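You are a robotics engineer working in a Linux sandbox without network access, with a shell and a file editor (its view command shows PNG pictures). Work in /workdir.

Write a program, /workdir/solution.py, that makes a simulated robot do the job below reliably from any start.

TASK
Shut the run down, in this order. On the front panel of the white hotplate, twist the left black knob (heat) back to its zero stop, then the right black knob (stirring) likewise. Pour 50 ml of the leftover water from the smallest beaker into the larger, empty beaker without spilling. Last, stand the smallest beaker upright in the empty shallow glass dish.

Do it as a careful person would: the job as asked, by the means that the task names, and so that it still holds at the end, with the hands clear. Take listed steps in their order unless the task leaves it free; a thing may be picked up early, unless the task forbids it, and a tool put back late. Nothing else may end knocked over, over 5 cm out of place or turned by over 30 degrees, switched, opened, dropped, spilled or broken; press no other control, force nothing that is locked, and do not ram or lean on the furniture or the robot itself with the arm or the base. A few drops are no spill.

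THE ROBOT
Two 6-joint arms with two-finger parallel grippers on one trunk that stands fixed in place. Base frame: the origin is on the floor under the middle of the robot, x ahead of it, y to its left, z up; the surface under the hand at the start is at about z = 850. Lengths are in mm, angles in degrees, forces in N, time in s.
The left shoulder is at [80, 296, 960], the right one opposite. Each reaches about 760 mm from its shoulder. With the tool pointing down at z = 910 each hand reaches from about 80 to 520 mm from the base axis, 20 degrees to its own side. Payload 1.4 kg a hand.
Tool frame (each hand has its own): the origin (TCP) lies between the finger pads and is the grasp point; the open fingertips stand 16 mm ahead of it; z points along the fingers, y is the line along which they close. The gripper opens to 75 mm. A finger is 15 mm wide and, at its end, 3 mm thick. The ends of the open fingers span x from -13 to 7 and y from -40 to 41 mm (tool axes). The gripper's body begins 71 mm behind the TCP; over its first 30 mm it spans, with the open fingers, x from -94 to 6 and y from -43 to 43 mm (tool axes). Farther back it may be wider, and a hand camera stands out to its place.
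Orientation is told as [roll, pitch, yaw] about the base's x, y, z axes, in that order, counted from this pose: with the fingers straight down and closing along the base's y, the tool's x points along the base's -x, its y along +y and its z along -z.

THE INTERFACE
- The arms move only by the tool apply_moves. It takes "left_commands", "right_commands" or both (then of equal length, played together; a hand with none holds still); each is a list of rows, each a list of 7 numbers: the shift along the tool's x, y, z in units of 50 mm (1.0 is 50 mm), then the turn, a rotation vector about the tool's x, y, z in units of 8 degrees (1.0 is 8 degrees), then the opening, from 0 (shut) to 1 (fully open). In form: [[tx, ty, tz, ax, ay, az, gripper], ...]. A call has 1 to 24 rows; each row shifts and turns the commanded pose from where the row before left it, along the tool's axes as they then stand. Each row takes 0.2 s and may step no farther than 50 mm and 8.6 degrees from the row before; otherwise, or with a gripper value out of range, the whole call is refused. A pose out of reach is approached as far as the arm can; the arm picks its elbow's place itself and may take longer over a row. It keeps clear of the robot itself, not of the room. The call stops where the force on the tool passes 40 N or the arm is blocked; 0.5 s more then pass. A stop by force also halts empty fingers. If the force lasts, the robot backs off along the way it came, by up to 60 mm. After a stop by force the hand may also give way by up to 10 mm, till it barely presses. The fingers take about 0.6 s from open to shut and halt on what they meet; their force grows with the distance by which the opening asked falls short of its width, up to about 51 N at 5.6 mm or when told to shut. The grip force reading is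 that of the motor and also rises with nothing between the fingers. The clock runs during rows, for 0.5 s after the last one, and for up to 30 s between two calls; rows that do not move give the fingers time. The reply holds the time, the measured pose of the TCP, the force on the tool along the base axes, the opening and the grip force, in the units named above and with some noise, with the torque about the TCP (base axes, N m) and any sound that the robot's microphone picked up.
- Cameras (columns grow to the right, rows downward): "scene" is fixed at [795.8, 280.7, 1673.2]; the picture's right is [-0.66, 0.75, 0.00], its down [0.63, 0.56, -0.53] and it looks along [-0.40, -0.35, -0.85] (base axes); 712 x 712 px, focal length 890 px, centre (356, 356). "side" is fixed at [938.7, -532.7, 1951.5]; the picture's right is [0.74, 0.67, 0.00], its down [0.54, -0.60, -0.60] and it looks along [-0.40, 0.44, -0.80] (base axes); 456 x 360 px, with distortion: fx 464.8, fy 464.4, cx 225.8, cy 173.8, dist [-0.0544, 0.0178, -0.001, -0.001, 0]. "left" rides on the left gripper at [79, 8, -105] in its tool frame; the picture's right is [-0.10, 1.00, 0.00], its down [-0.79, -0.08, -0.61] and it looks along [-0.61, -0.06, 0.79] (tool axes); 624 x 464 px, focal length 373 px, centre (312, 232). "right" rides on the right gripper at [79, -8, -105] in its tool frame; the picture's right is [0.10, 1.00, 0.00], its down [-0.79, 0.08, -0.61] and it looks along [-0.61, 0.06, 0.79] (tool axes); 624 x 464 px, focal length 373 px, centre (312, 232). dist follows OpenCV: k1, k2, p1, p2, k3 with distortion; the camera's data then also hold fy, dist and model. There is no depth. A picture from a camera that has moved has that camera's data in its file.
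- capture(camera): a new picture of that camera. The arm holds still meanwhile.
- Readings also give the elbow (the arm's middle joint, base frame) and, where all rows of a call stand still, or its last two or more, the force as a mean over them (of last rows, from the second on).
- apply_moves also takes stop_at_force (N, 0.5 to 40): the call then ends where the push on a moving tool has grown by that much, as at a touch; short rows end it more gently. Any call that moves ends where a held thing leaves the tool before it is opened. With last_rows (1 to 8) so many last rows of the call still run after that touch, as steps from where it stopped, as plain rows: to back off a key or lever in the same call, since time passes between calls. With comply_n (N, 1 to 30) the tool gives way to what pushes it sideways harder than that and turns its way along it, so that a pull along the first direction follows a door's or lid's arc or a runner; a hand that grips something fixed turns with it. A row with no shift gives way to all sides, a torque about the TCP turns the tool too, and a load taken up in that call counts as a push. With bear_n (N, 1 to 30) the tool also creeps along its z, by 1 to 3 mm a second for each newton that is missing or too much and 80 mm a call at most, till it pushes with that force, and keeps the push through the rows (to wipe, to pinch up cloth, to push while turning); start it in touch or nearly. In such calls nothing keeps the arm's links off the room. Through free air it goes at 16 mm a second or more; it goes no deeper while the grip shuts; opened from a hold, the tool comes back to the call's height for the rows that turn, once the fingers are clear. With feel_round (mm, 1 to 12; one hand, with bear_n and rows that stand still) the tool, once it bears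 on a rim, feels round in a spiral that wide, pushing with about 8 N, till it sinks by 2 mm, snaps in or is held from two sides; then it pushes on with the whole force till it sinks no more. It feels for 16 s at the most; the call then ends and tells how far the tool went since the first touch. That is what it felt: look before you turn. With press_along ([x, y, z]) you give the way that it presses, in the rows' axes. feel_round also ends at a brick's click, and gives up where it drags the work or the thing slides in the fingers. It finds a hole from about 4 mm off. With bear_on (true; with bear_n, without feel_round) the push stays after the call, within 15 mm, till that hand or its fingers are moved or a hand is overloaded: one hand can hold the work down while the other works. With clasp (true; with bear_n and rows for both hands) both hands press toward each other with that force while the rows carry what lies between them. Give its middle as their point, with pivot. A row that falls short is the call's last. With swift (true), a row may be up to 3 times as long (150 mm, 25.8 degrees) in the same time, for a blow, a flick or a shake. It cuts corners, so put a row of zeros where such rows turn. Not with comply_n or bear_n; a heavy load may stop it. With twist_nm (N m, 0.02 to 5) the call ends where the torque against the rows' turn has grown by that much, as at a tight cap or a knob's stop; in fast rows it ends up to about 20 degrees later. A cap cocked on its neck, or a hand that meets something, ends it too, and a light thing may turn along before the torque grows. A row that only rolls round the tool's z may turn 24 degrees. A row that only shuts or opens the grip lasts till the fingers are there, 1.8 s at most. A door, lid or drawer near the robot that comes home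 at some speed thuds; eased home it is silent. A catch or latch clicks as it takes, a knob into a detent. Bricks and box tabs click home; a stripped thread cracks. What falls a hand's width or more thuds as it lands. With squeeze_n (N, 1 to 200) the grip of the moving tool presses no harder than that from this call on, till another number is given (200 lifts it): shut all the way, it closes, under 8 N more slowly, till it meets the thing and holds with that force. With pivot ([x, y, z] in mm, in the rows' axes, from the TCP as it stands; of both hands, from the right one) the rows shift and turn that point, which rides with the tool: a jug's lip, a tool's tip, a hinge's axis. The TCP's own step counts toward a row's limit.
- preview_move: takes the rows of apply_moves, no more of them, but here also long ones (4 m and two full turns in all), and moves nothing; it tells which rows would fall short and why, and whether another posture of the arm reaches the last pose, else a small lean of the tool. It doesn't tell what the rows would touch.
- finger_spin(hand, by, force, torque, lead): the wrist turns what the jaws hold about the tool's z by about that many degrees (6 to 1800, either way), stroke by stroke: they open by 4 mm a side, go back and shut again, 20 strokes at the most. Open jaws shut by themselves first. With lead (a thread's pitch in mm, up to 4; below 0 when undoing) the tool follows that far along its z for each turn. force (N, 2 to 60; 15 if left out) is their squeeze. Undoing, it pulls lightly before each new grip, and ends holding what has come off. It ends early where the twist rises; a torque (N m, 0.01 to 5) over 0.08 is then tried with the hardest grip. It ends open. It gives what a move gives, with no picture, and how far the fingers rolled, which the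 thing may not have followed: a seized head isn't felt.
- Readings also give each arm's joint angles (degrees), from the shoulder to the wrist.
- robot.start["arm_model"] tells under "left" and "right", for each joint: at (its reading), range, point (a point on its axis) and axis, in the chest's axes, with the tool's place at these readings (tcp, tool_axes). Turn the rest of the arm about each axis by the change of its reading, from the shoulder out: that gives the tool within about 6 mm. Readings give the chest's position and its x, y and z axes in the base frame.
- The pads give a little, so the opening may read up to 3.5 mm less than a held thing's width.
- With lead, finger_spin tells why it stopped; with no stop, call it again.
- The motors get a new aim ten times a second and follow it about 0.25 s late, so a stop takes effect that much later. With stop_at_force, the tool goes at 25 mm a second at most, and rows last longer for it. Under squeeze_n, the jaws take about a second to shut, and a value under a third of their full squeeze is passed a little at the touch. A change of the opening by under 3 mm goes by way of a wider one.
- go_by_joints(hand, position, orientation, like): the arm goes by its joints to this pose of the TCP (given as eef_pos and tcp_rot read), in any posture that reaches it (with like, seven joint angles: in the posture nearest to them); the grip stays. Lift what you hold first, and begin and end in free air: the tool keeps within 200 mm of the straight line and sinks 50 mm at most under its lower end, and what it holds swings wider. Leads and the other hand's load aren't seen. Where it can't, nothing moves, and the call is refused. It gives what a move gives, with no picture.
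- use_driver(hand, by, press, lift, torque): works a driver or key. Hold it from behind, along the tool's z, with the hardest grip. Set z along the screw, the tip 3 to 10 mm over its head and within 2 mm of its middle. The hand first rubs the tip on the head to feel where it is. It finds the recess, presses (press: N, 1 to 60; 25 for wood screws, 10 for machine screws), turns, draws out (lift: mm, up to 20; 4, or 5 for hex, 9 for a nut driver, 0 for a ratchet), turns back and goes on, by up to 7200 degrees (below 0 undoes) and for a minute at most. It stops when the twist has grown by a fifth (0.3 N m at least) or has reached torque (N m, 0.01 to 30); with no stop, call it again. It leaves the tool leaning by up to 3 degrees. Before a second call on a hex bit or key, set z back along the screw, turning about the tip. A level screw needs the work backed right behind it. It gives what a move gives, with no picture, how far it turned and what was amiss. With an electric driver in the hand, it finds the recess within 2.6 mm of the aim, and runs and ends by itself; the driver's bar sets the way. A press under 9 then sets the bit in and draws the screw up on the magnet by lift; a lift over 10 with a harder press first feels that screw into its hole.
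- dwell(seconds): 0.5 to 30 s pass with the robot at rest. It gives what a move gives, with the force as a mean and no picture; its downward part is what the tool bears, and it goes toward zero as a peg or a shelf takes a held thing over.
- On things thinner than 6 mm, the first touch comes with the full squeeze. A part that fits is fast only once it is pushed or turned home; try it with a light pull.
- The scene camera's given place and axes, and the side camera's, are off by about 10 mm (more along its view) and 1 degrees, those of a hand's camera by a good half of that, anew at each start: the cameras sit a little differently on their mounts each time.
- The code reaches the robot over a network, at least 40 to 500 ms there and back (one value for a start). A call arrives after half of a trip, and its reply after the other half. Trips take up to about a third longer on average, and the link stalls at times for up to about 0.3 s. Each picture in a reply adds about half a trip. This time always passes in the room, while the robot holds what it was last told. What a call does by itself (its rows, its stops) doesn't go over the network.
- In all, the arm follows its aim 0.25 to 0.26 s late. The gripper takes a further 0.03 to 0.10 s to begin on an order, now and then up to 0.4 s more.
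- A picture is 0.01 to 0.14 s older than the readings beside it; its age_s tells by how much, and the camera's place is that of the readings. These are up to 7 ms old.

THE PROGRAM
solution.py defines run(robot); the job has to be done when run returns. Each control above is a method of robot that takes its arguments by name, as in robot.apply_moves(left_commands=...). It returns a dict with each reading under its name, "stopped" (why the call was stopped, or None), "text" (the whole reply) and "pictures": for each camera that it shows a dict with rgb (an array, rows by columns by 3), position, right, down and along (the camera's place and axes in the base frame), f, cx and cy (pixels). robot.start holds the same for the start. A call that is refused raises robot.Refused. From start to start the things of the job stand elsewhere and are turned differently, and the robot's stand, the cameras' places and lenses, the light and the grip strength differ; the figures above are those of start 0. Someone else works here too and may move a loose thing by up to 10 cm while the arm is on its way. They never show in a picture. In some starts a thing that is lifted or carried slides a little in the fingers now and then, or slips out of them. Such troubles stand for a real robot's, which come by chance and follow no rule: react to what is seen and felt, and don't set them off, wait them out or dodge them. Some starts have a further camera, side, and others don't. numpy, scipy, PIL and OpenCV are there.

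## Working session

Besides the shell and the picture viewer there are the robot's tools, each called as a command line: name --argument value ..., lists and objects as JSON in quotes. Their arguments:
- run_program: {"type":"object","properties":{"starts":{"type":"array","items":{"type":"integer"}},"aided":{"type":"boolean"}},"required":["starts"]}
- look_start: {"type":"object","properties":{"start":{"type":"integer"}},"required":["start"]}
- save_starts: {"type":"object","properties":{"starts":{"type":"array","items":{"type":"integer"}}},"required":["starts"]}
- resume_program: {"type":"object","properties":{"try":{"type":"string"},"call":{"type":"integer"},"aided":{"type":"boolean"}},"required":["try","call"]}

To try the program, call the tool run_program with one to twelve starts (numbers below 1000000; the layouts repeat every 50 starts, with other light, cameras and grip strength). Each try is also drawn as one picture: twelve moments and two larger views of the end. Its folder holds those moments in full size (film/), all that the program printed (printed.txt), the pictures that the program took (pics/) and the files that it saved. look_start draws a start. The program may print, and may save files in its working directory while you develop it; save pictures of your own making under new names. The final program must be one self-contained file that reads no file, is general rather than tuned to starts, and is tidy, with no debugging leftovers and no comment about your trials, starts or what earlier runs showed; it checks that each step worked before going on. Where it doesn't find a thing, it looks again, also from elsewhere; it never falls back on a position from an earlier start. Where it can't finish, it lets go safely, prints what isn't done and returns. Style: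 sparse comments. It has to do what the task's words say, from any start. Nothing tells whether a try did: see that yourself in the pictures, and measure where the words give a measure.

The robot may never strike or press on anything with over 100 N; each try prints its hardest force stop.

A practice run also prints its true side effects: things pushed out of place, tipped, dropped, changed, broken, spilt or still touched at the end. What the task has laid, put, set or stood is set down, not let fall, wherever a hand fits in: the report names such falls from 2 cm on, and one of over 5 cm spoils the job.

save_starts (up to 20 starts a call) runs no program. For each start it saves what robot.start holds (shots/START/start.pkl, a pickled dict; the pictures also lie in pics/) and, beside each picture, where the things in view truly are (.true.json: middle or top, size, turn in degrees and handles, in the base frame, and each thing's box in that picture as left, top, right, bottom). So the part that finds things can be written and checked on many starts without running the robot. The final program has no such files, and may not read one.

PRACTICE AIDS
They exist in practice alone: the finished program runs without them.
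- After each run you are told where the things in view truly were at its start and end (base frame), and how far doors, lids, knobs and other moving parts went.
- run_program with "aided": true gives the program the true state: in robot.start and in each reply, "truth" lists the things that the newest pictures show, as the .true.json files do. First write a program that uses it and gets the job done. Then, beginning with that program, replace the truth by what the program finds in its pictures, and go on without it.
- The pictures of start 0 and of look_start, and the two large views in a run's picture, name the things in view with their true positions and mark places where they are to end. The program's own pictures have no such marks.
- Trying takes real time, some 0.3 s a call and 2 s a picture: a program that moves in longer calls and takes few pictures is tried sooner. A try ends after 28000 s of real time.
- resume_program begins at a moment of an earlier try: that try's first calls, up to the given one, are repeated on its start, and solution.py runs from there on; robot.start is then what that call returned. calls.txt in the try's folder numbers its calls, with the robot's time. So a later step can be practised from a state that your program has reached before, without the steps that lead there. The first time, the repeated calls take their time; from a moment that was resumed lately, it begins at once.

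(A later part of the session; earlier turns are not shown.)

```bash
cd /workdir && cat src/d_sight.py src/e_room.py
```

```text
class Glass:
    """A round vessel: the radii of its wall, rim and base as they show in a picture, its height and its rim's depth."""

    def __init__(self, name, wall, rim, base, height, bead):
        self.name, self.wall, self.rim, self.base, self.height, self.bead = name, wall, rim, base, height, bead

    def outline(self, foot, axes, eye, grown=0.):
        """Points and tangents of each part as seen from the eye: near and far rim, near base, and tall sides."""
        local = ((eye - foot)[..., None, :] @ axes) * [1, 1, 0]
        near, side = unit(local), np.cross(UP, unit(local))
        steps = np.arange(18)[:, None]
        angle = np.radians(steps * 10 - 85)
        out, along = near * np.cos(angle) + side * np.sin(angle), side * np.cos(angle) - near * np.sin(angle)
        top = UP * (self.height - self.bead * (steps % 2) + grown / 2)
        parts = [(sign * out * (self.rim + grown) + top, along) for sign in (1, -1)]
        parts.append((out * (self.base + grown) + UP * (1.9 - grown / 2), along))
        if self.height > self.wall:
            share = np.minimum(self.wall / norm(local), 0.99)[..., None]
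            for sign in (1, -1):
                edge = (near * share + sign * side * np.sqrt(1 - share ** 2)) * (self.wall + grown)
                parts.append((edge + UP * self.height * (0.06 + steps * 0.047), UP + 0 * out))
        P, T = (np.concatenate(column, -2) for column in zip(*parts))
        return place(foot, axes, P), T @ np.swapaxes(axes, -1, -2)

    def evidence(self, view, sigma, foot, axes, grown=0.):
        """For each part, how well the picture's edges follow it and how much of it is in view."""
        found = agreement(view, edge_field(view, sigma), *self.outline(foot, axes, view.C, grown))
        return np.reshape(found, (2, len(foot), -1, 18)).mean(-1)


SMALL = Glass('small beaker', 24.6, 28.2, 23.6, 71., 2.)
LARGE = Glass('larger beaker', 33.6, 37.3, 32., 96., 2.6)
DISH = Glass('dish', 43.4, 43.4, 43., 13.8, 0.)
GLASSES = LARGE, SMALL, DISH


def edge_field(view, sigma):
    """Direction of the edges as a doubled angle, of length near 1 where they stand out of the grain."""
    if sigma not in view.fields:
        smooth = blur(np.sqrt(view.gray + 4), 0.8)
        gx, gy = cv2.Scharr(smooth, -1, 1, 0), cv2.Scharr(smooth, -1, 0, 1)
        xx, xy, yy = (blur(a, sigma) for a in (gx * gx, gx * gy, gy * gy))
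        strength = xx + yy + 4 * np.percentile((xx + yy)[view.free > 0], 25)
        view.fields[sigma] = np.dstack([(yy - xx) / strength, -2 * xy / strength, 1 + 0 * xy]) * view.free[..., None]
    return view.fields[sigma]


def agreement(view, field, P, T):
    """How well the picture's edges run along the tangents T at the points P, and whether these are in view."""
    uv = view.project(P)
    u, v = np.moveaxis(unit(view.project(P + T) - uv), -1, 0)
    found = sample(field, uv)
    return found[..., 0] * (u * u - v * v) + found[..., 1] * 2 * u * v, found[..., 2]


def verdict(fit, known):
    """Agreement over the parts, in which a part that is missing weighs the most."""
    share = np.clip(fit / (known + 0.1), -0.1, 1)
    return (np.sum(np.sqrt(share + 0.1) * known, -1) / (known.sum(-1) + 0.1)) ** 2 - 0.1


def glass_score(views, glass, spots, sigma, grown=0., floor=0.):
    """Agreement with the glass standing at each of the spots, and the number of whole views behind it."""
    feet = np.c_[spots, np.full(len(spots), TABLE + floor)]
    total = np.zeros((2, len(feet), 5 if glass.height > glass.wall else 3))
    for view in views:
        near = np.flatnonzero((abs(view.project(feet + UP * glass.height / 2) - view.centre) < view.centre + 60).all(1))
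        for first in range(0, len(near), 3000):
            part = near[first:first + 3000]
            total[:, part] += glass.evidence(view, sigma, feet[part], np.eye(3), grown)
    return verdict(*total), total[1].mean(-1)


def match_glass(views, glass, spots, floor=0., least=0.):
    """The best place for the glass near these spots, how far it stands out of its surroundings, and how much is seen."""
    def scores(spots, sigma, grown=0.):
        score, seen = glass_score(views, glass, spots, sigma, grown, floor)
        return np.where(seen >= least, score, -0.1), seen

    def contrast(spots, sigma):
        score, seen = scores(spots, sigma)
        return score - np.maximum(scores(spots, sigma, 8.)[0], 0), score, seen

    spots = spots[np.argsort(-scores(spots, 1.8)[0])[:600]]
    spots = spots[np.argmax(contrast(spots, 1.8)[0])] + mesh(span(4, 0.5), span(4, 0.5))
    fit, score, seen = contrast(spots, 1.)
    best = np.argmax(score)
    return spots[best], fit[best], seen[best]


BORE, FLOOR = 23., 2.    # the small beaker's inner radius and the height of its floor
LIP, BRIM = 26., 76.    # radius of its flared lip, and the depth that the lip holds back with the water's bulge
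ML_PER_MM = np.pi * BORE ** 2 / 1000


def brim_volume(tilt):
    """What the small beaker holds at this tilt, away from its spout."""
    x = np.linspace(-1, 1, 101)
    depth = np.maximum(BRIM - (LIP - BORE * x) * np.tan(np.radians(tilt))[..., None], 0)
    return ML_PER_MM * np.average(depth, -1, np.sqrt(1 - x * x))


def brim_tilt(volume):
    return np.interp(-volume, -brim_volume(np.arange(88.)), np.arange(88.))


class Hold:
    """The small beaker in the fingers: the tool's dip and roll that have it upright, and its foot from the TCP then."""

    def __init__(self, dip, foot=(3, 0, -40), roll=0.):
        self.dip, self.roll, self.offset = dip, roll, np.array(foot, float)
        self.axes = np.swapaxes(turn(X, roll) @ aim(0, dip), -1, -2)
        self.foot = (self.axes @ self.offset[..., None])[..., 0]
        self.by_rim = self.offset[..., 2] < -52

    def wall(self, below=0.):
        rings = toward(np.arange(0, 360, 30.))[:, None] * 27 + np.linspace(-below, SMALL.height, 6)[:, None] * UP
        return place(self.foot, self.axes, rings.reshape(-1, 3))

    def tool(self, foot, axes):
        """Tool poses that give the beaker this foot and these axes."""
        R = axes @ self.axes.T
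        return foot - R @ self.foot, R

    def vary(self, view, sigma, *steps):
        """The best fit to the picture among these changes of dip, roll and foot."""
        tries = np.r_[self.dip, self.roll, self.offset] + mesh(*steps)
        holds = Hold(tries[:, 0], tries[:, 2:], tries[:, 1])
        score = verdict(*SMALL.evidence(view, sigma, holds.foot, holds.axes))
        best = tries[np.argmax(score)]
        return Hold(best[0], best[2:], best[1]), score.max()

    def refit(self, view):
        """The hold that the picture shows, how well it fits, and whether the beaker has slid."""
        fine = span(3, 0.5), span(1, 0.5), span(1.5, 0.3)
        same, fit = self.vary(view, 1., [0], [0], *fine)
        best = same, fit + 0.1, False
        drops = np.arange(-68 - self.offset[2], 4, 1.5)
        for hold in (same, self.vary(view, 1.8, span(12, 4.), span(12, 3.), span(9, 3.), [0], drops)[0]):
            for _ in range(2):
                hold = hold.vary(view, 1., span(3, 1.), span(2, 1.), span(1, 1.), span(1, 1.), span(1, 0.5))[0]
                hold, better = hold.vary(view, 1., [0], [0], *fine)
            note('refit', same, fit, hold, better)
            if better > max(best[1], 0.3):
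                best = hold, better, True
        return best if best[2] else (same, fit, False)

    def level_scores(self, view, levels):
        """Agreement with the near and far edge of the water's surface at each of these heights over the foot."""
        angle = np.r_[span(70, 5.), span(70, 5.) + 180]
        up = self.axes.T @ view.tool[1][2]
        P, T = (ring - UP * (ring @ up / up[2])[:, None] for ring in (toward(angle) * SMALL.base, toward(angle + 90)))
        P = place(self.foot, self.axes, P + levels[:, None, None] * UP)
        return agreement(view.in_hand, edge_field(view.in_hand, 1.), P, T @ self.axes.T)[0].mean(1)


KNOB_HEIGHT = 19.
KNOB_SIDE = {'heat': 23., 'stirring': -23.}
KNOB_ZERO = 140.    # the pointer's angle at the stop, anticlockwise from straight up


def rectangle(low, high, half):
    """Points round a rectangle on the panel, and the way outward at each."""
    long, short = mesh([low, high], np.linspace(2 - half, half - 2, 12), [0]), mesh(np.arange(low + 2, high, 3.), [-half, half], [0])
    return np.r_[long, short], np.r_[np.repeat([-X, X], 12, 0), np.sign(short) * Y]


class Panel:
    """The hotplate's sloping panel. Its origin lies between the knobs; its axes are up the slope, left and outward."""
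    HEIGHT, SLOPE = TABLE + 65, 35.
    BORDER, WINDOW = rectangle(-18.6, 36.9, 46.8), rectangle(17., 29.8, 32.9)

    def __init__(self, origin, heading):
        self.origin, self.heading = origin, heading
        self.axes = turn(UP, heading) @ turn(Y, -self.SLOPE)

    def pixels(self, view, points):
        return view.project(place(self.origin, self.axes, points))

    def likeness(self, view, width):
        """For many panels at once, how well the picture shows them dark on white and with a red display window."""
        rgb = blur(view.rgb.astype(np.float32), 0.8)
        red = np.clip(5 * (rgb[..., 0] - rgb[..., 1:].max(-1)) / (rgb[..., 0] + 30) - 0.4, 0, 1)
        near = sample(red, self.pixels(view, mesh([23], span(24, 12.), [0]))).mean(1) > 0.3
        panels, score = Panel(self.origin[near], self.heading[near]), np.zeros(len(near))
        for (points, out), layer in ((self.BORDER, -1.5 * blur(view.log, 0.8)), (self.WINDOW, red)):
            layers = np.dstack([layer, view.free])
            for w in (width / 3, width):
                inner, outer = (sample(layers, panels.pixels(view, points + s * out)) for s in (-w, w))
                score[near] += (np.clip((inner - outer)[..., 0], -0.2, 1) * inner[..., 1] * outer[..., 1]).mean(1) / 4
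        return score

    def search(self, views, doubt, *stages):
        """The panel near this one, or None. Each stage gives an edge width and the changes of x, y, z and heading."""
        best = np.r_[self.origin, self.heading]
        for width, *changes in stages:
            tries = best + mesh(*changes)
            score = sum(Panel(tries[:, :3], tries[:, 3]).likeness(view, width) for view in views)
            best = tries[np.argmax(score - doubt * norm(tries[:, :3] - self.origin) ** 2)]
        Panel.last_score = score.max()  # dbg
        return Panel(best[:3], best[3]) if score.max() > 0.25 else None

    @classmethod
    def anywhere(cls, views):
        return cls(np.array([650, 130, cls.HEIGHT]), 0.).search(
            views, 0, (4., span(200, 4.), span(270, 4.), [0], span(24, 12.)), (2., span(6, 1.), span(4, 1.), [0], span(8, 1.)))

    def nearby(self, view):
        return self.search([view], 5e-4, (2.4, *[span(12, 1.5)] * 3, [0]), (1.2, *[span(2, 0.5)] * 3, span(2, 0.5)))

    def read_knob(self, view, knob):
        """Degrees by which the knob stands off its zero stop, or None if its pointer does not show."""
        tries = mesh(np.arange(-150, 170, 2.), span(3.6, 0.3), span(2, 1.))
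        along, across = toward(tries[:, :1]), toward(tries[:, :1] + 90)
        middle = [0, KNOB_SIDE[knob], KNOB_HEIGHT] + along * (5.5 + tries[:, 2:, None]) + across * tries[:, 1:2, None]
        line, layers = middle + along * span(3, 0.5)[:, None], np.dstack([view.log, view.free])
        band = [sample(layers, self.pixels(view, line + across * s)) for s in (-0.5, 0.5, -1.5, 1.5)]
        ridge = (np.minimum(band[0], band[1]) - np.maximum(band[2], band[3]))[..., 0] * band[0][..., 1]
        score = (ridge.mean(1) + np.percentile(ridge, 20, axis=1)) / 2 * (1 - 0.008 * norm(tries[:, 1:]) ** 2)
        Panel.last_ridge = score.max()  # dbg
        return KNOB_ZERO - tries[np.argmax(score), 0] if score.max() > 0.24 else None


PARK = {'left': (np.array([320., 220, 1065]), aim(-10, 36)), 'right': (np.array([320., -300, 1065]), aim(10, 36))}
SLIDE = 20.    # how far the held beaker can slide before its rim catches


def solid(*outside):
    """Signed distance to a body, from the distances to the outside of its faces."""
    outside = np.stack(np.broadcast_arrays(*outside), -1)
    return norm(np.maximum(outside, 0)) + np.minimum(outside.max(-1), 0)


def arm_body(hand, P, R, width, held, slack=0.):
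    """Balls for the arm at these poses and for what it holds, with slack to slide down; and the margin of the reach."""
    parts = [(np.concatenate(finger_slices(width, 1) + finger_slices(width, -1)), 1), (PALM, 4),
             (mesh([-44], [0], [-125, -160]), 36), (mesh([88], [0], [-117]), 24),
             (np.linspace([0, 0, -138], [70, 0, -122], 4), 10)]
    if held:
        parts.append((held.wall(0 if held.by_rim else slack), 1))
    _, margin, joints = hand.solve(P, R)
    arm = np.array([[1, 0, 0], [0.8, 0.2, 0], [0.6, 0.4, 0], [0.3, 0.7, 0], [0, 1, 0], [0, 0, 1]]) @ joints
    points = np.concatenate([place(P, R, np.concatenate([p for p, _ in parts])), arm], -2)
    return points, np.r_[np.concatenate([np.full(len(p), r) for p, r in parts]), 35, 35, 35, 35, 42, 42], margin


class Room:
    """Where things stand, and ways for a hand between them."""

    def __init__(self, hands):
        self.hands, self.spot, self.panel = hands, {}, None

    def gap(self, points, skip=()):
        height = points[..., 2] - TABLE
        gaps = [np.full(height.shape, 1e3)]
        for glass, spot in self.spot.items():
            if glass not in skip:
                gaps.append(solid(norm(points[..., :2] - spot) - glass.rim - 2, height - glass.height - 1))
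        if self.panel:
            ahead, left, up = np.moveaxis((points - self.panel.origin) @ turn(UP, self.panel.heading), -1, 0)
            gaps.append(solid(40 - ahead, abs(left) - 80))    # the cell and its tubes
            gaps.append(solid(95 - ahead, up + 5))    # the racks
            gaps.append(solid(200 - left, -330 - ahead))    # the hoses by the wall
            if Panel not in skip:
                off_panel = (points - self.panel.origin) @ self.panel.axes[:, 2]
                gaps.append(solid(-27 - ahead, abs(left) - 77, off_panel - KNOB_HEIGHT * (abs(left) < 45)))
        return np.min(gaps, 0)

    def floor(self, glass, spot):
        """The height over the table at which the glass stands at this spot."""
        return 4. if glass is SMALL and DISH in self.spot and norm(spot - self.spot[DISH]) < 30 else 0.

    def space(self, spots, *skip):
        """Free radius round these spots on the table."""
        return self.gap(np.c_[spots, np.full(len(spots), TABLE + 10)], skip)

    def clearance(self, hand, P, R, width=None, held=None, skip=(), slack=0., parked=True):
        """Least gap round hand and arm at these poses, and the margin to the limits of the reach."""
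        points, radii, margin = arm_body(hand, P, R, width or hand.width, held, slack)
        gap = (np.minimum(self.gap(points, skip), points[..., 2] - TABLE + 12) - radii).min(-1)
        for other in self.hands:
            if other is not hand:
                pose = PARK[other.name] if parked else other.pose
                balls = np.r_[other.solve(*pose)[2], place(*pose, np.array([[-30, 0, -60], [60, 0, -120]]))]
                for ball, radius in zip(balls, (60, 55, 55, 85, 50)):
                    gap = np.minimum(gap, (norm(points - ball) - radii).min(-1) - radius)
        return gap, margin

    def route(self, hand, p, R, skip=()):
        """Poses from where the hand is to (p, R): the straight way, lifted or drawn back where that is needed."""
        start = hand.pose
        count = int(max(norm(p - start[0]) / 20, norm(rotvec(R @ start[1].T)) / 6)) + 3
        shape = count, 12, 5
        cells = mesh(*map(np.arange, shape))

        def poses(cells):
            P, turned = between(start, (p, R), cells[:, 0] / (count - 1))
            return P + cells[:, 1:2] * 17 * UP + cells[:, 2:] * 35 * unit((hand.kin.foot - P) * [1, 1, 0]), turned

        P, turned = poses(cells)
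        gap, margin = self.clearance(hand, P, turned, held=hand.held, skip=skip, slack=SLIDE, parked=False)
        ends = [0, np.ravel_multi_index((count - 1, 0, 0), shape)]
        free = (gap > min(6, gap[ends].min() - 1)) & (margin > min(1.5, margin[ends].min() - 0.5))
        toll = 1 + 40 * np.maximum(1 - gap / 25, 0) ** 2 + 10 * np.maximum(1 - margin / 6, 0) ** 2
        if hand.held:
            toll += (P[:, 2] - TABLE) / 60
        beside = (cells[:, None] + mesh(*[[-1, 0, 1]] * 3)).astype(int)
        a, k = np.nonzero(((beside >= 0) & (beside < shape)).all(-1) & free[:, None])
        b = np.ravel_multi_index(beside[a, k].T, shape)
        a, b = a[free[b]], b[free[b]]
        length = norm(P[a] - P[b]) + 5 * abs(cells[a, 0] - cells[b, 0])
        graph = coo_matrix((length * (toll[a] + toll[b]) + 1e-3, (a, b)), shape=(len(cells),) * 2)
        before = dijkstra(graph.tocsr(), indices=0, return_predecessors=True)[1]
        path = ends[1:]
        while path[-1] > 0:
            path.append(before[path[-1]])
        if path[-1] < 0:
            raise Trouble(f'the {hand.name} hand has no free way')
        path = cells[path[::-1]]
        path[1:-1] = (path[:-2] + 2 * path[1:-1] + path[2:]) / 4
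        return poses(path[1:])
```

```bash
cd /workdir && cat src/f_job.py src/g_knob.py
```

```text
SURVEY = {'left': [((340, 80, 1060), -12, 62), ((330, 210, 1060), -3, 62), ((430, 150, 1030), -5, 70), ((400, 0, 1040), -32, 66)],
          'right': [((330, -270, 1060), 8, 62), ((350, -100, 1060), 15, 62), ((440, -220, 1030), 10, 70), ((400, -20, 1040), 32, 66)]}
BENCH = mesh(np.arange(290, 770, 3.5), np.arange(-420, 400, 3.5))
SURE = 0.3    # least contrast of a glass that is taken as found


class Bench:
    """Moves the hands about and keeps track of where things are."""

    def __init__(self, robot):
        lattice = {}
        self.hands = [Hand(robot, name, lattice) for name in ('left', 'right')]
        self.robot, self.room = robot, Room(self.hands)
        self.lost, self.marks = True, {}

    def check(self, hand, arrived):
        if hand.held and hand.width < 45:
            hand.held, hand.weight, self.lost = None, 0., True
            raise Again('the beaker slipped out of the fingers')
        if not arrived:
            self.lost = True
            raise Again(f'the {hand.name} arm was stopped on its way')

    def travel(self, hand, p, R, skip=()):
        """Go by a free way; where that is lower than the glass, in short legs with a look before each."""
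        P, R = self.room.route(hand, p, R, skip)
        points, radii, _ = arm_body(hand, P, R, hand.width, hand.held, SLIDE)
        stops = np.flatnonzero((points[..., 2] - radii).min(-1) < TABLE + LARGE.height + 8)[::7]
        pace = dict(speed=100, rate=25) if hand.held else {}
        for i, leg in enumerate(np.split(np.arange(len(P)), stops)):
            if i:
                self.watch()
            if len(leg):
                self.check(hand, hand.glide(P[leg], R[leg], **pace))

    def creep(self, hand, p, R, speed=50):
        self.watch()
        self.check(hand, hand.line(p, R, speed=speed, rate=20) and hand.settle(p, R))

    def park(self, hand):
        p, R = PARK[hand.name]
        if norm(hand.pose[0] - p) > 30:
            self.travel(hand, p, turn(UP, -10 * hand.side) @ hand.held.axes.T if hand.held else R)

    def make_way(self, hand):
        for other in self.hands:
            if other is not hand:
                self.park(other)

    def draw_back(self):
        """Lift the hands over the glass and open those that are empty."""
        for hand in self.hands:
            p, R = hand.pose
            height = TABLE + (180 if hand.held else 150)
            if p[2] < height - 10 and (self.lost or not hand.held):
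                hand.line(p * [1, 1, 0] + UP * height, R, speed=80)
            if not hand.held and hand.width < OPEN - 5:
                hand.jaws(OPEN)

    def prepare(self):
        """Lift the hands off the table and find where their cameras sit."""
        for hand in self.hands:
            p, R = hand.pose
            hand.line(p * [1, 1, 0] + UP * (TABLE + 135), R)
            views = []
            for heading in (0, -12, -24):
                p, R = PARK[hand.name]
                hand.line(p, turn(UP, heading * hand.side) @ R)
                for width in (30, OPEN):
                    hand.jaws(width)
                    views.append(hand.capture())
                if hand.find_mount(views):
                    break
            else:
                raise Trouble(f'the {hand.name} camera does not show the fingers')

    def open_spots(self, glass, spots):
        return spots[self.room.space(spots, *([LARGE] if glass is LARGE else [SMALL, DISH])) > 20]

    def survey(self):
        """Find the hotplate and all the glass on the table, from more places if need be."""
        room, views = self.room, {hand: [] for hand in self.hands[::-1] if not hand.held}
        wanted = GLASSES if len(views) == 2 else (LARGE, DISH)
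        for first in (0, 2):
            for hand in views:
                self.make_way(hand)
                for p, heading, dip in SURVEY[hand.name][first:first + 2]:
                    self.travel(hand, np.array(p, float), aim(heading, dip))
                    views[hand] += [view for view in [hand.look()] if view.sure]
            if not room.panel:
                self.align(views)
            everything = sum(views.values(), [])
            room.panel = Panel.anywhere(everything) or room.panel
            before, room.spot = room.spot, {}
            for glass in wanted:
                spot, contrast, seen = match_glass(everything, glass, self.open_spots(glass, BENCH), least=0.8)
                note('survey', glass, spot, contrast, seen)
                if contrast > SURE:
                    room.spot[glass] = spot
            self.lost = not room.panel or len(room.spot) < len(wanted)
            room.spot = {**before, **room.spot}
            if not self.lost:
                return self.watch()
        raise Trouble('not everything could be found')

    def align(self, views):
        """Shift the left hand's frame by whole holes until both hands see the glass in the same places."""
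        left, right = self.hands
        for glass in (SMALL, LARGE, DISH):
            (a, fit_a, _), (b, fit_b, _) = (match_glass(views[hand], glass, BENCH, least=0.8) for hand in (right, left))
            note('align', glass, a - b, round(fit_a, 2), round(fit_b, 2))
            if min(fit_a, fit_b) > SURE and norm(a - b) < 40 and norm(off_lattice(a - b)) < 6:
                shift = np.r_[a - b + off_lattice(a - b), 0]
                left.error[6:] += shift
                for view in views[left]:
                    view.C = view.C + shift
                return

    def watch(self):
        """Start over if the scene camera no longer shows a glass where it has shown it."""
        view = View(self.robot.capture(camera='scene')['pictures']['scene'])
        for hand in self.hands:
            points, radii, _ = arm_body(hand, *hand.pose, hand.width, hand.held)
            view.hide_balls(points, radii + 25)
        note('scene', view, self.room.spot)
        for glass, spot in self.room.spot.items():
            known, shown, usual = self.marks.get(glass, (np.inf, None, None))
            new = norm(spot - known) > 15
            around = spot + mesh(span(36, 2.), span(36, 2.)) if new else shown[None]
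            found, contrast, seen = match_glass([view], glass, around, self.room.floor(glass, spot))
            note('watch', glass, new, found - spot, contrast, usual, seen)
            if new and seen > 0.8 and contrast > SURE:
                self.marks[glass] = spot, found, contrast
            elif not new and seen > 0.6 and contrast < usual / 3:
                self.marks[glass], self.lost = (known, shown, -np.inf), True
                raise Again(f'the {glass.name} seems to have been moved')

    def see(self, hand, target=None):
        """Look, update the hold and the target's place, and start over if any glass has been moved."""
        view, room = hand.look(), self.room
        if hand.held:
            hold, fit, slid = hand.held.refit(view.in_hand)
            note('hold', hold, fit, hand, view)
            hand.held = hold if fit > 0.25 else hand.held
            if slid:
                raise Again('the beaker has slid in the fingers')
        for glass, spot in room.spot.items():
            found, contrast, seen = match_glass([view], glass, spot + mesh(span(6, 2.), span(6, 2.)), room.floor(glass, spot))
            note('track', glass, found, contrast, seen, glass is target)
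            if contrast > 0.2 and seen > 0.2:
                room.spot[glass] = found if glass is target else spot
            elif glass is target or (seen > 0.7 and contrast < 0.12):
                around = self.open_spots(glass, spot + mesh(span(120, 2.5), span(120, 2.5)))
                found, contrast, seen = match_glass([view], glass, around, least=0.6)
                note('search', glass, found, contrast, seen)
                if contrast > 0.35:
                    room.spot[glass] = found
                    raise Again(f'the {glass.name} has been moved')
                if glass is target:
                    self.lost = True
                    raise Again(f'the {glass.name} does not show where it was')
        return view


class Knobs:
    """Turns the hotplate's knobs to their stops, with a grip so light that it slips there."""

    def __init__(self, bench):
        self.bench, self.room = bench, bench.room

    @staticmethod
    def poses(panel, knob, lean, rolls, out=0.):
        """Tool poses with the fingertips beside the knob, leaning off its axis toward the camera's side."""
        R = panel.axes @ DOWN_POSE @ turn(UP, rolls) @ turn(Y, -lean)
        height = 3.5 + 8.5 * np.sin(np.radians(lean)) + 8.4 * np.cos(np.radians(lean)) + out
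        return panel.origin + panel.axes @ [0, KNOB_SIDE[knob], height] - R @ [-2.5, 0, 8], R

    def plan(self, knob, angle):
        """Hand, lean, first roll and length of a stroke toward this angle that is free and in reach."""
        rolls, options = span(110, 5.), []
        for hand in self.bench.hands:
            for lean in np.arange(0, 41, 5.):
                gap, margin = np.min([self.room.clearance(hand, *self.poses(self.room.panel, knob, lean, rolls, out), 40,
                                                          skip=[Panel]) for out in (0, 30)], 0)
                merit = np.minimum(gap, 22) + np.minimum(margin, 14) - 0.3 * lean - 0.06 * abs(rolls)
                merit[(gap < 7) | (margin < 3)] = -np.inf
                for strokes in range(1, 6):
                    steps = int(np.ceil(angle / strokes / 5))
                    options += [(merit[i - steps:i + 1].min() - 7 * strokes, hand, lean, rolls[i], angle / strokes)
                                for i in range(steps, len(rolls))]
        merit, *stroke = max(options, key=lambda option: option[0])
        if merit == -np.inf:
            raise Trouble(f'the {knob} knob is out of reach')
        return stroke

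    def read(self, knob):
        """The knob's angle off its stop, as seen from in front of the panel."""
        bench, room = self.bench, self.room
        hand = bench.hands[0]
        bench.make_way(hand)
        for off, back, up in ((0, 110, 80), (-25, 110, 100), (10, 80, 110)):
            heading = room.panel.heading + off
            bench.travel(hand, room.panel.origin - toward(heading) * back + UP * up, aim(heading, 56), skip=[Panel])
            view = bench.see(hand)
            panel = room.panel.nearby(view)
            note('panel', panel)
            if not panel:
                bench.lost = True
                raise Again('the hotplate does not show where it was')
            room.panel = panel
            angle = panel.read_knob(view, knob)
            note('knob', knob, angle)
            if angle is not None:
                return angle
        raise Trouble(f'the pointer of the {knob} knob does not show')

    def stroke(self, knob, hand, lean, roll, length):
        """Grip the knob, turn it toward zero and let go. False if it was not held."""
        bench, panel = self.bench, self.room.panel
        bench.make_way(hand)
        bench.travel(hand, *self.poses(panel, knob, lean, roll, 30), skip=[Panel])
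        hand.jaws(40)
        for out in (15, 0):
            found = self.room.panel.nearby(bench.see(hand))
            note('panel', found)
            if not found and out:
                raise Again('the panel does not show from close by')
            panel = found or panel
            bench.creep(hand, *self.poses(panel, knob, lean, roll, out), speed=40)
        hand.jaws(0, 12)
        note('gripped', hand.width)
        rolls = roll - np.linspace(0, length, 25)[1:]
        turned = 16 < hand.width < 28 and hand.glide(*self.poses(panel, knob, lean, rolls), rate=25, learn=0)
        hand.jaws(40)
        p, R = hand.pose
        hand.line(p + panel.axes[:, 2] * 30, R, speed=50)
        hand.jaws(OPEN)
        return turned

    def zero(self, knob):
        angle = self.read(knob)
        for _ in range(9):
            hand, lean, roll, length = self.plan(knob, max(angle, 5) + 14)
            note('stroke', hand, lean, roll, length)
            past_stop = self.stroke(knob, hand, lean, roll, length) and length > angle + 6
            angle = self.read(knob)
            if past_stop and angle < 7:
                return
        raise Trouble(f'the {knob} knob does not go to its stop')
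```

```bash
cd /workdir && cat src/h_beaker.py src/i_run.py dev/hooks.py dev/x3.py dev/x4.py; cat /tmp/t.py
```

```text
POUR = 50.
CARRY = 40.    # height of the beaker's foot when it is carried
HOLDS = (Hold(41), 0), (Hold(36), 1), (Hold(47), 3), (Hold(55), 8)    # with their drawbacks
STATIONS = (80, 60), (55, 0), (0, 0)    # back and up from the grasp


def best(options):
    return max(options, key=lambda option: option[0])


class Beaker:
    """Picks up the small beaker, pours from it and sets it down."""

    def __init__(self, bench):
        self.bench, self.room, self.hands = bench, bench.room, bench.hands
        self.at_first = self.water = None

    @staticmethod
    def stand_pose(hold, spot, heading, back=0., up=0.):
        return hold.tool(np.r_[spot, TABLE + up] - toward(heading) * back, turn(UP, heading))

    def merit(self, hand, P, R, width, held, skip):
        gap, margin = self.room.clearance(hand, P, R, width, held, skip)
        tight = np.maximum(8 - gap, 0) + 2 * np.maximum(4 - margin, 0)
        return np.where((gap > 3) & (margin > 1), np.minimum(gap, 30) + 2 * np.minimum(margin, 12) - 8 * tight, -np.inf)

    def plan_stand(self, hand, hold, spot, skip=(SMALL,)):
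        """Merit and heading of the best way to take or leave the beaker at this spot."""
        turns = span(75, 5.)
        headings = bearing(spot - hand.kin.foot[:2]) + turns
        merit = np.min([self.merit(hand, *self.stand_pose(hold, spot, headings, *station), OPEN, None, skip)
                        for station in STATIONS + ((0, CARRY),)], 0) - 0.12 * abs(turns)
        return merit.max(), headings[np.argmax(merit)]

    def plan_dish(self, hand, hold):
        return self.plan_stand(hand, hold, self.room.spot[DISH], (SMALL, DISH))

    def pour_poses(self, hold, heading, way, tilts):
        """Poses that tilt the beaker toward heading + way, with its lip over the larger one before the water comes."""
        early, over = max(brim_tilt(self.at_first or 75) - 12, 5), 12 + (abs(way) - 45) / 5
        tilt, late = np.radians(tilts), np.radians(np.maximum(tilts, early))
        lift = np.minimum(33 / np.tan(late) + over / np.sin(late), SMALL.height * np.cos(late) + over + 2)
        gap = np.interp(tilts, [0, early], [22, over])
        short = np.where(tilts < early, np.maximum(38 + gap / np.cos(tilt) - lift * np.tan(tilt), 5), 5)
        out = toward(heading + way)
        lip = np.r_[self.room.spot[LARGE], TABLE + LARGE.height] - out * short[..., None] + UP * lift[..., None]
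        tipped = turn(np.cross(UP, out), tilts)
        return hold.tool(lip - tipped @ (out * 27 + UP * SMALL.height), tipped @ turn(UP, heading))

    def plan_pour(self, hand, hold):
        """Merit, heading and way of the best pour."""
        tilts = np.linspace(0, brim_tilt((self.at_first or 70) - POUR) + 5, 7)
        options = [(-np.inf, None, None)]
        for way in () if hold.by_rim else np.outer(np.arange(45, 90, 10), (1, -1)).flat:
            for off in span(70, 10.):
                heading = bearing(self.room.spot[LARGE] - hand.kin.foot[:2]) + off
                poses = self.pour_poses(hold, heading, way, tilts)
                if self.room.clearance(hand, *poses, 54, None, [SMALL])[0].min() > 6:
                    merit = self.merit(hand, *poses, 54, hold, [SMALL, LARGE]).min()
                    options.append((merit - 0.1 * abs(off + way / 2) - 0.4 * (abs(way) - 45), heading, way))
        return best(options)

    def holder(self):
        return next((hand for hand in self.hands if hand.held), None)

    def fetch(self, use, *later):
        """Get the beaker into a hand that can put it to this use, by way of the other hand if need be."""
        for _ in range(4):
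            holder = self.holder()
            if holder and use(holder, holder.held)[0] > -np.inf:
                self.bench.make_way(holder)
                return holder
            grips = [(use(hand, hold)[0] - drawback, hand, hold) for hand in self.hands for hold, drawback in HOLDS]
            merit, *taker = best(grips)
            note('taker', merit, *taker)
            if merit == -np.inf:
                break
            if holder:
                self.put_aside(holder, *taker)
                continue
            options = []
            for worth, hand, hold in grips:
                ease, heading = self.plan_stand(hand, hold, self.room.spot[SMALL])
                worth = max(worth, merit - 70) + sum(0.6 * max(step(hand, hold)[0], 10) for step in later)
                options.append((ease + worth, hand, hold, heading))
            merit, *grasp = best(options)
            note('pick', merit, *grasp)
            if merit == -np.inf:
                break
            self.pick(*grasp)
        raise Trouble('the small beaker cannot be taken to where it is needed')

    def put_aside(self, hand, taker, hold):
        """Stand the beaker on a free place from which the taker can get it with this hold."""
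        self.bench.make_way(hand)
        spots = mesh(np.arange(340, 620, 25.), span(350, 25.))
        options = [(-np.inf, None, None)]
        for spot, room in zip(spots, self.room.space(spots, SMALL) - 27):
            if room > 15:
                merit, heading = self.plan_stand(hand, hand.held, spot)
                merit = min(merit, self.plan_stand(taker, hold, spot)[0])
                options.append((merit + 0.3 * min(room, 60) - norm(spot - hand.pose[0][:2]) / 25, spot, heading))
        merit, spot, heading = best(options)
        note('relay', merit, spot, heading)
        if merit == -np.inf:
            raise Trouble('there is no free place for the small beaker')
        self.bench.travel(hand, *self.stand_pose(hand.held, spot, heading, 0, CARRY))
        self.bench.see(hand)
        self.set_down(hand, spot, heading)

    def pick(self, hand, hold, heading):
        bench, room = self.bench, self.room
        bench.make_way(hand)
        for back, up in STATIONS:
            pose = self.stand_pose(hold, room.spot[SMALL], heading, back, up)
            (bench.travel if up else bench.creep)(hand, *pose)
            bench.see(hand, SMALL)
        pose = self.stand_pose(hold, room.spot[SMALL], heading)
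        bench.check(hand, hand.settle(*pose, within=4, tries=1))
        hand.jaws(0, 48)
        note('closed', hand.width)
        if not 47 < hand.width < 58:
            hand.jaws(OPEN)
            bench.lost = True
            raise Again('the fingers missed the beaker')
        spot = room.spot.pop(SMALL)
        p, R = hand.pose
        ahead = np.clip((spot - p[:2]) @ toward(heading)[:2], *(hold.offset[0] + np.array([-4, 4])))
        hand.held, hand.weight = Hold(np.degrees(np.arcsin(-R[2, 2])), (ahead, 0, TABLE - p[2])), 1.3
        hand.loosen(3)
        bench.check(hand, hand.line(p + UP * CARRY, R, speed=40))
        bench.see(hand)

    def set_down(self, hand, spot, heading):
        bench = self.bench
        bench.creep(hand, *self.stand_pose(hand.held, spot, heading, 0, CARRY))
        p, R = self.stand_pose(hand.held, spot, heading, 0, self.room.floor(SMALL, spot))
        for depth in (2, 7, 12):
            bench.check(hand, hand.line(p - depth * UP, R, speed=20, learn=0))
            note('down', hand.pose[0] - p, hand.force)
            if hand.pose[0][2] < p[2] + 1.5:
                break
        hand.held, hand.weight = None, 0.
        self.room.spot[SMALL] = spot
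        if depth > 2:
            hand.follow(*(part[None] for part in hand.pose), learn=0)
        hand.jaws(OPEN)
        hand.loosen(3)
        p, R = hand.pose
        for back, up in ((55, 20), STATIONS[0]):
            bench.check(hand, hand.line(p - toward(heading) * back + UP * up, R, speed=60))
        bench.see(hand, SMALL)

    def gauge(self, views, low, high):
        """The water in the held beaker, known to lie between low and high."""
        levels = np.arange(low, high, 0.25) / ML_PER_MM + FLOOR
        score = np.mean([hold.level_scores(view, levels) for view, hold in views], 0)
        note('level', levels, score)
        return (levels[np.argmax(score)] - FLOOR) * ML_PER_MM if score.max() > 0.3 else None

    def pour(self):
        """Pour in two goes. The first shows how many degrees early the water runs, as it does near the spout."""
        bench, views = self.bench, []
        hand = self.fetch(self.plan_pour, self.plan_dish)
        _, heading, way = self.plan_pour(hand, hand.held)
        note('pour', hand, heading, way)
        for back, up in ((70, 25), (0, 0)):
            p, R = (a[0] for a in self.pour_poses(hand.held, heading, way, np.zeros(1)))
            bench.travel(hand, p - toward(heading) * back + UP * up, R)
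            bench.robot.dwell(seconds=1.5)
            views.append((bench.see(hand, LARGE), hand.held))
        if self.at_first:
            self.water = self.gauge(views, self.water - 12, self.water + 4) or self.water
        else:
            self.at_first = self.water = self.gauge(views, POUR, 100)
        if not self.at_first:
            raise Again('the water level does not show')
        rest, lead, doubt = self.at_first - POUR, 0., 13
        for go in range(4):
            if self.water < rest + 4.5:
                return
            goal = rest + 22 if go == 0 and self.water > rest + 35 else rest
            tilt = self.tip(hand, heading, way, brim_tilt(goal) - lead)
            bench.robot.dwell(seconds=3)
            self.water = brim_volume(tilt + lead)
            self.water = self.gauge([(bench.see(hand), hand.held)], self.water - doubt, self.water + 6) or self.water
            lead, doubt = brim_tilt(self.water) - tilt, 6
            note('poured', self.at_first - self.water, lead)
        raise Trouble('the water does not run as it should')

    def tip(self, hand, heading, way, goal):
        """Tilt to the goal and back, briskly, since a slow stream creeps down the outside. Returns the tilt reached."""
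        bench = self.bench

        def tilt():
            return np.degrees(np.arccos((hand.pose[1] @ hand.held.axes)[2, 2]))

        def sweep(end, rate):
            poses = self.pour_poses(hand.held, heading, way, np.linspace(tilt(), end, 20)[1:])
            bench.check(hand, hand.glide(*poses, rate=rate))
            note('tilt', end, tilt())

        try:
            sweep(brim_tilt(self.at_first) - 15, 15)
            bench.see(hand)
            sweep(goal, 24)
            bench.robot.dwell(seconds=2)
            bench.see(hand)
            return tilt()
        finally:
            if hand.held:
                self.water = min(self.water, brim_volume(tilt()))
                sweep(0, 20)

    def stand_in_dish(self):
        bench, room = self.bench, self.room
        if self.holder() or not room.floor(SMALL, room.spot[SMALL]):
            hand = self.fetch(self.plan_dish)
            heading = self.plan_dish(hand, hand.held)[1]
            for back, up in ((80, 60), (0, CARRY)):
                bench.travel(hand, *self.stand_pose(hand.held, room.spot[DISH], heading, back, up))
                bench.see(hand, DISH)
            self.set_down(hand, room.spot[DISH], heading)
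        if not room.floor(SMALL, room.spot[SMALL]):
            raise Again('the small beaker is not in the dish')


def attempt(bench, step, *arguments):
    for _ in range(8):
        try:
            if bench.lost:
                bench.survey()
            return step(*arguments)
        except Again as change:
            print(f'Starting the step over: {change}.')
            bench.draw_back()
    raise Trouble('it had to start over too often')


def finish(bench, beaker):
    """Set down what is still held and take the hands out of the way."""
    bench.draw_back()
    hand = beaker.holder()
    if hand:
        beaker.put_aside(hand, hand)
    for hand in bench.hands:
        bench.park(hand)


def run(robot):
    bench = Bench(robot)
    knobs, beaker = Knobs(bench), Beaker(bench)
    steps = {'turn the heat to zero': (knobs.zero, 'heat'), 'turn the stirring to zero': (knobs.zero, 'stirring'),
             'pour the water': (beaker.pour,), 'stand the beaker in the dish': (beaker.stand_in_dish,)}
    try:
        bench.prepare()
        for name in list(steps):
            bench.lost |= name == 'pour the water'
            attempt(bench, *steps[name])
            del steps[name]
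        print(f'Done, with about {beaker.at_first - beaker.water:.0f} ml poured.')
    except (Trouble, robot.Refused) as trouble:
        print(f'Stopped: {trouble}. Not done: {", ".join(steps)}.')
    try:
        finish(bench, beaker)
    except (Trouble, Again, robot.Refused) as trouble:
        print(f'The hands could not be cleared: {trouble}.')


import pickle, traceback
LOG = []
np.set_printoptions(precision=1, suppress=True, linewidth=200)
TAG = ['']
OUT = open('trace.txt', 'w')
def P(*a): print(*a, file=OUT, flush=True)
_print = print
def print(*a, **k):
    _print(*a, **k)
    if 'file' not in k: _print(*a, file=OUT, flush=True)
_look, _capture, _send = Hand.look, Hand.capture, Hand.send
TRUTH = {}
NAMES = {SMALL: 'small beaker', LARGE: 'medium beaker', DISH: 'petri dish'}
class Spy:
    def __init__(self, robot):
        self._r = robot; self.start = robot.start; self.Refused = robot.Refused; self.n = 0; self.clock = 0
        self.note(robot.start)
    def note(self, r):
        for t in r.get('truth') or []:
            old = TRUTH.get(t['name'])
            if old and t['name'] in ('medium beaker', 'petri dish', 'small beaker') and norm(np.subtract(old['centre'], t['centre'])) > 3 and (t['name'] != 'small beaker' or max(old['centre'][2], t['centre'][2]) < 888):
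                P('  TRUTH MOVED', t['name'], old['centre'], t['centre'], 'call', self.n)
            TRUTH[t['name']] = t
        self.clock = r.get('clock', self.clock)
        self.last = r
        snd = [l for l in r['text'].split('\n') if 'sound' in l or 'heard' in l]
        if snd: P('  SOUND', self.n, snd)
        return r
    def __getattr__(self, k):
        f = getattr(self._r, k)
        def g(**kw):
            self.n += 1
            return self.note(f(**kw))
        return g
def capture(self):
    v = _capture(self)
    LOG.append(dict(tag=TAG[0], cam=self.name, pic=self.robot.last['pictures'][self.name], q=self.q, width=self.width, p=self.pose[0], truth=dict(TRUTH), call=self.robot.n, clock=self.robot.clock))
    v.index = len(LOG) - 1
    return v
def look(self):
    before = self.camera
    v = _look(self)
    LOG[v.index].update(C=v.C, M=v.M, tool=v.tool, sure=v.sure, free=np.packbits(v.free > 0.5), mount=self.mount, error=self.error.copy())
    if self.held: LOG[v.index].update(held=(self.held.dip, self.held.offset, self.held.roll), free_hand=np.packbits(v.in_hand.free > 0.5))
    P(f'[{v.index}] c{self.robot.n} t{self.robot.clock:.0f} look {self.name} sure {v.sure} score {getattr(v, "lattice_score", 0):.0f} jump', self.camera[0] - before[0], rotvec(self.camera[1] @ before[1].T), 'tcp', v.tool[0])
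    return v
def send(self, poses, **kw):
    ok = _send(self, poses, **kw)
    if not ok: print('  STOP', self.name, self.robot.n, self.robot.last['stopped'], [l for l in self.robot.last['text'].split('\n') if 'reach' in l], self.pose[0], self.force)
    P(f'      c{self.robot.n} t{self.robot.clock:.1f} {self.name} rows {len(poses)} p', self.pose[0], 'qerr', np.round(self.goal - self.q, 1), 'bias', self.bias, 'F', self.force, 'w', self.width)
    return ok
Hand.look, Hand.capture, Hand.send = look, capture, send
def extra(robot, cam, tag=''):
    LOG.append(dict(tag=tag, cam=cam, pic=robot.capture(camera=cam)['pictures'][cam], truth=dict(TRUTH)))
def save(robot, **more):
    pickle.dump(dict(start=robot.start, log=LOG, **more), open('log.pkl', 'wb'))
def tr(name): return TRUTH.get(name, {})
def fmt(x):
    if isinstance(x, Hold): return f'Hold({x.dip:.1f},{x.roll:.0f},{x.offset})'
    if isinstance(x, (float, np.floating)): return f'{x:.2f}'
    return getattr(x, 'name', x)
def note(kind, *a):
    if kind in ('survey', 'track', 'search'):
        g, spot, c, seen = a[:4]
        t = tr(NAMES[g]).get('centre')
        if seen > 0.05 or a[4:] == (True,): P(f'  {kind} {g.name} {spot} c {c:.2f} seen {seen:.2f}', '' if t is None else f'err {spot - t[:2]}', 'TARGET' if a[4:] == (True,) else '')
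    elif kind == 'panel':
        p = a[0]; t = tr('heat knob').get('pivot')
        P('  panel', None if p is None else (p.origin, round(float(p.heading), 1), None if t is None else p.origin - t + [0, 23, 0]), round(Panel.last_score, 2))
    elif kind == 'knob':
        P('  knob', *map(fmt, a), f'ridge {Panel.last_ridge:.2f}', 'true', tr('heat knob').get('now'), tr('stirring speed knob').get('now'))
    elif kind == 'hold':
        hold, fit, hand, view = a; p, R = hand.pose; t = tr('small beaker')
        c = p + R @ (hold.foot + hold.axes[:, 2] * 35.5)
        LOG[view.index]['refit'] = hold.dip, hold.offset, hold.roll
        P('  hold', fmt(hold), fmt(fit), 'centre', c, 'tilt', fmt(np.degrees(np.arccos((R @ hold.axes)[2, 2]))), *(('err', c - t['centre'], 'true tilt', t.get('tilt')) if t else ()))
    elif kind == 'scene':
        LOG.append(dict(tag='watch', cam='scene', pic=dict(rgb=a[0].rgb), C=a[0].C, M=a[0].M, f=a[0].f, free=np.packbits(a[0].free > 0.5), truth=dict(TRUTH), spots={g.name: s for g, s in a[1].items()}))
        OUT.write(f'[{len(LOG) - 1}] scene\n')
    elif kind == 'refit':
        if a[3] > a[1] + 0.06: P('  refit', *map(fmt, a))
    elif kind == 'level':
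        lv, sc = a; pk = [i for i in range(len(sc)) if sc[i] == sc[max(i - 6, 0):i + 7].max()]
        P('  level', [(round(float((lv[i] - FLOOR) * ML_PER_MM), 1), round(float(sc[i]), 2)) for i in sorted(pk, key=lambda i: -sc[i])[:4]])
    else:
        P('  ' + kind, *map(fmt, a))
_run = run
def run(robot):
    robot = Spy(robot)
    try: main(robot)
    except Exception: print(traceback.format_exc())
    save(robot)
main = _run

def main(robot):
    bench = Bench(robot)
    knobs, beaker = Knobs(bench), Beaker(bench)
    bench.prepare()
    attempt(bench, beaker.pour)
    attempt(bench, beaker.stand_in_dish)
    finish(bench, beaker)
    print('water', beaker.at_first, beaker.water)

_pp = Beaker.pour_poses
def pp(self, *a):
    P, R = _pp(self, *a)
    return P + [-90, -30, 0], R
Beaker.pour_poses = pp
_see = Bench.see
def see(self, hand, target=None): return _see(self, hand, None if target is LARGE else target)
Bench.see = see
exec(open('/workdir/dev/off.py').read())
D=[(61.35,31,73.16,10.8),(62.58,31.2,73.72,12.5),(62.55,31.8,73.55,13.5),(61.68,37.2,72.96,16.5),(62.1,37,73.02,19.2),(61.88,41,73.31,19.2),(61.93,41.5,73.19,18),(62.21,40.2,73.76,17.5)]
for a,v,b,w in D:
    lead=brim_tilt(v)-a; print('%.1f pred %.1f got %.1f'%(lead,brim_volume(b+lead),w))
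print(brim_tilt(68.),brim_tilt(40.),brim_tilt(18.),brim_tilt(0.))
```

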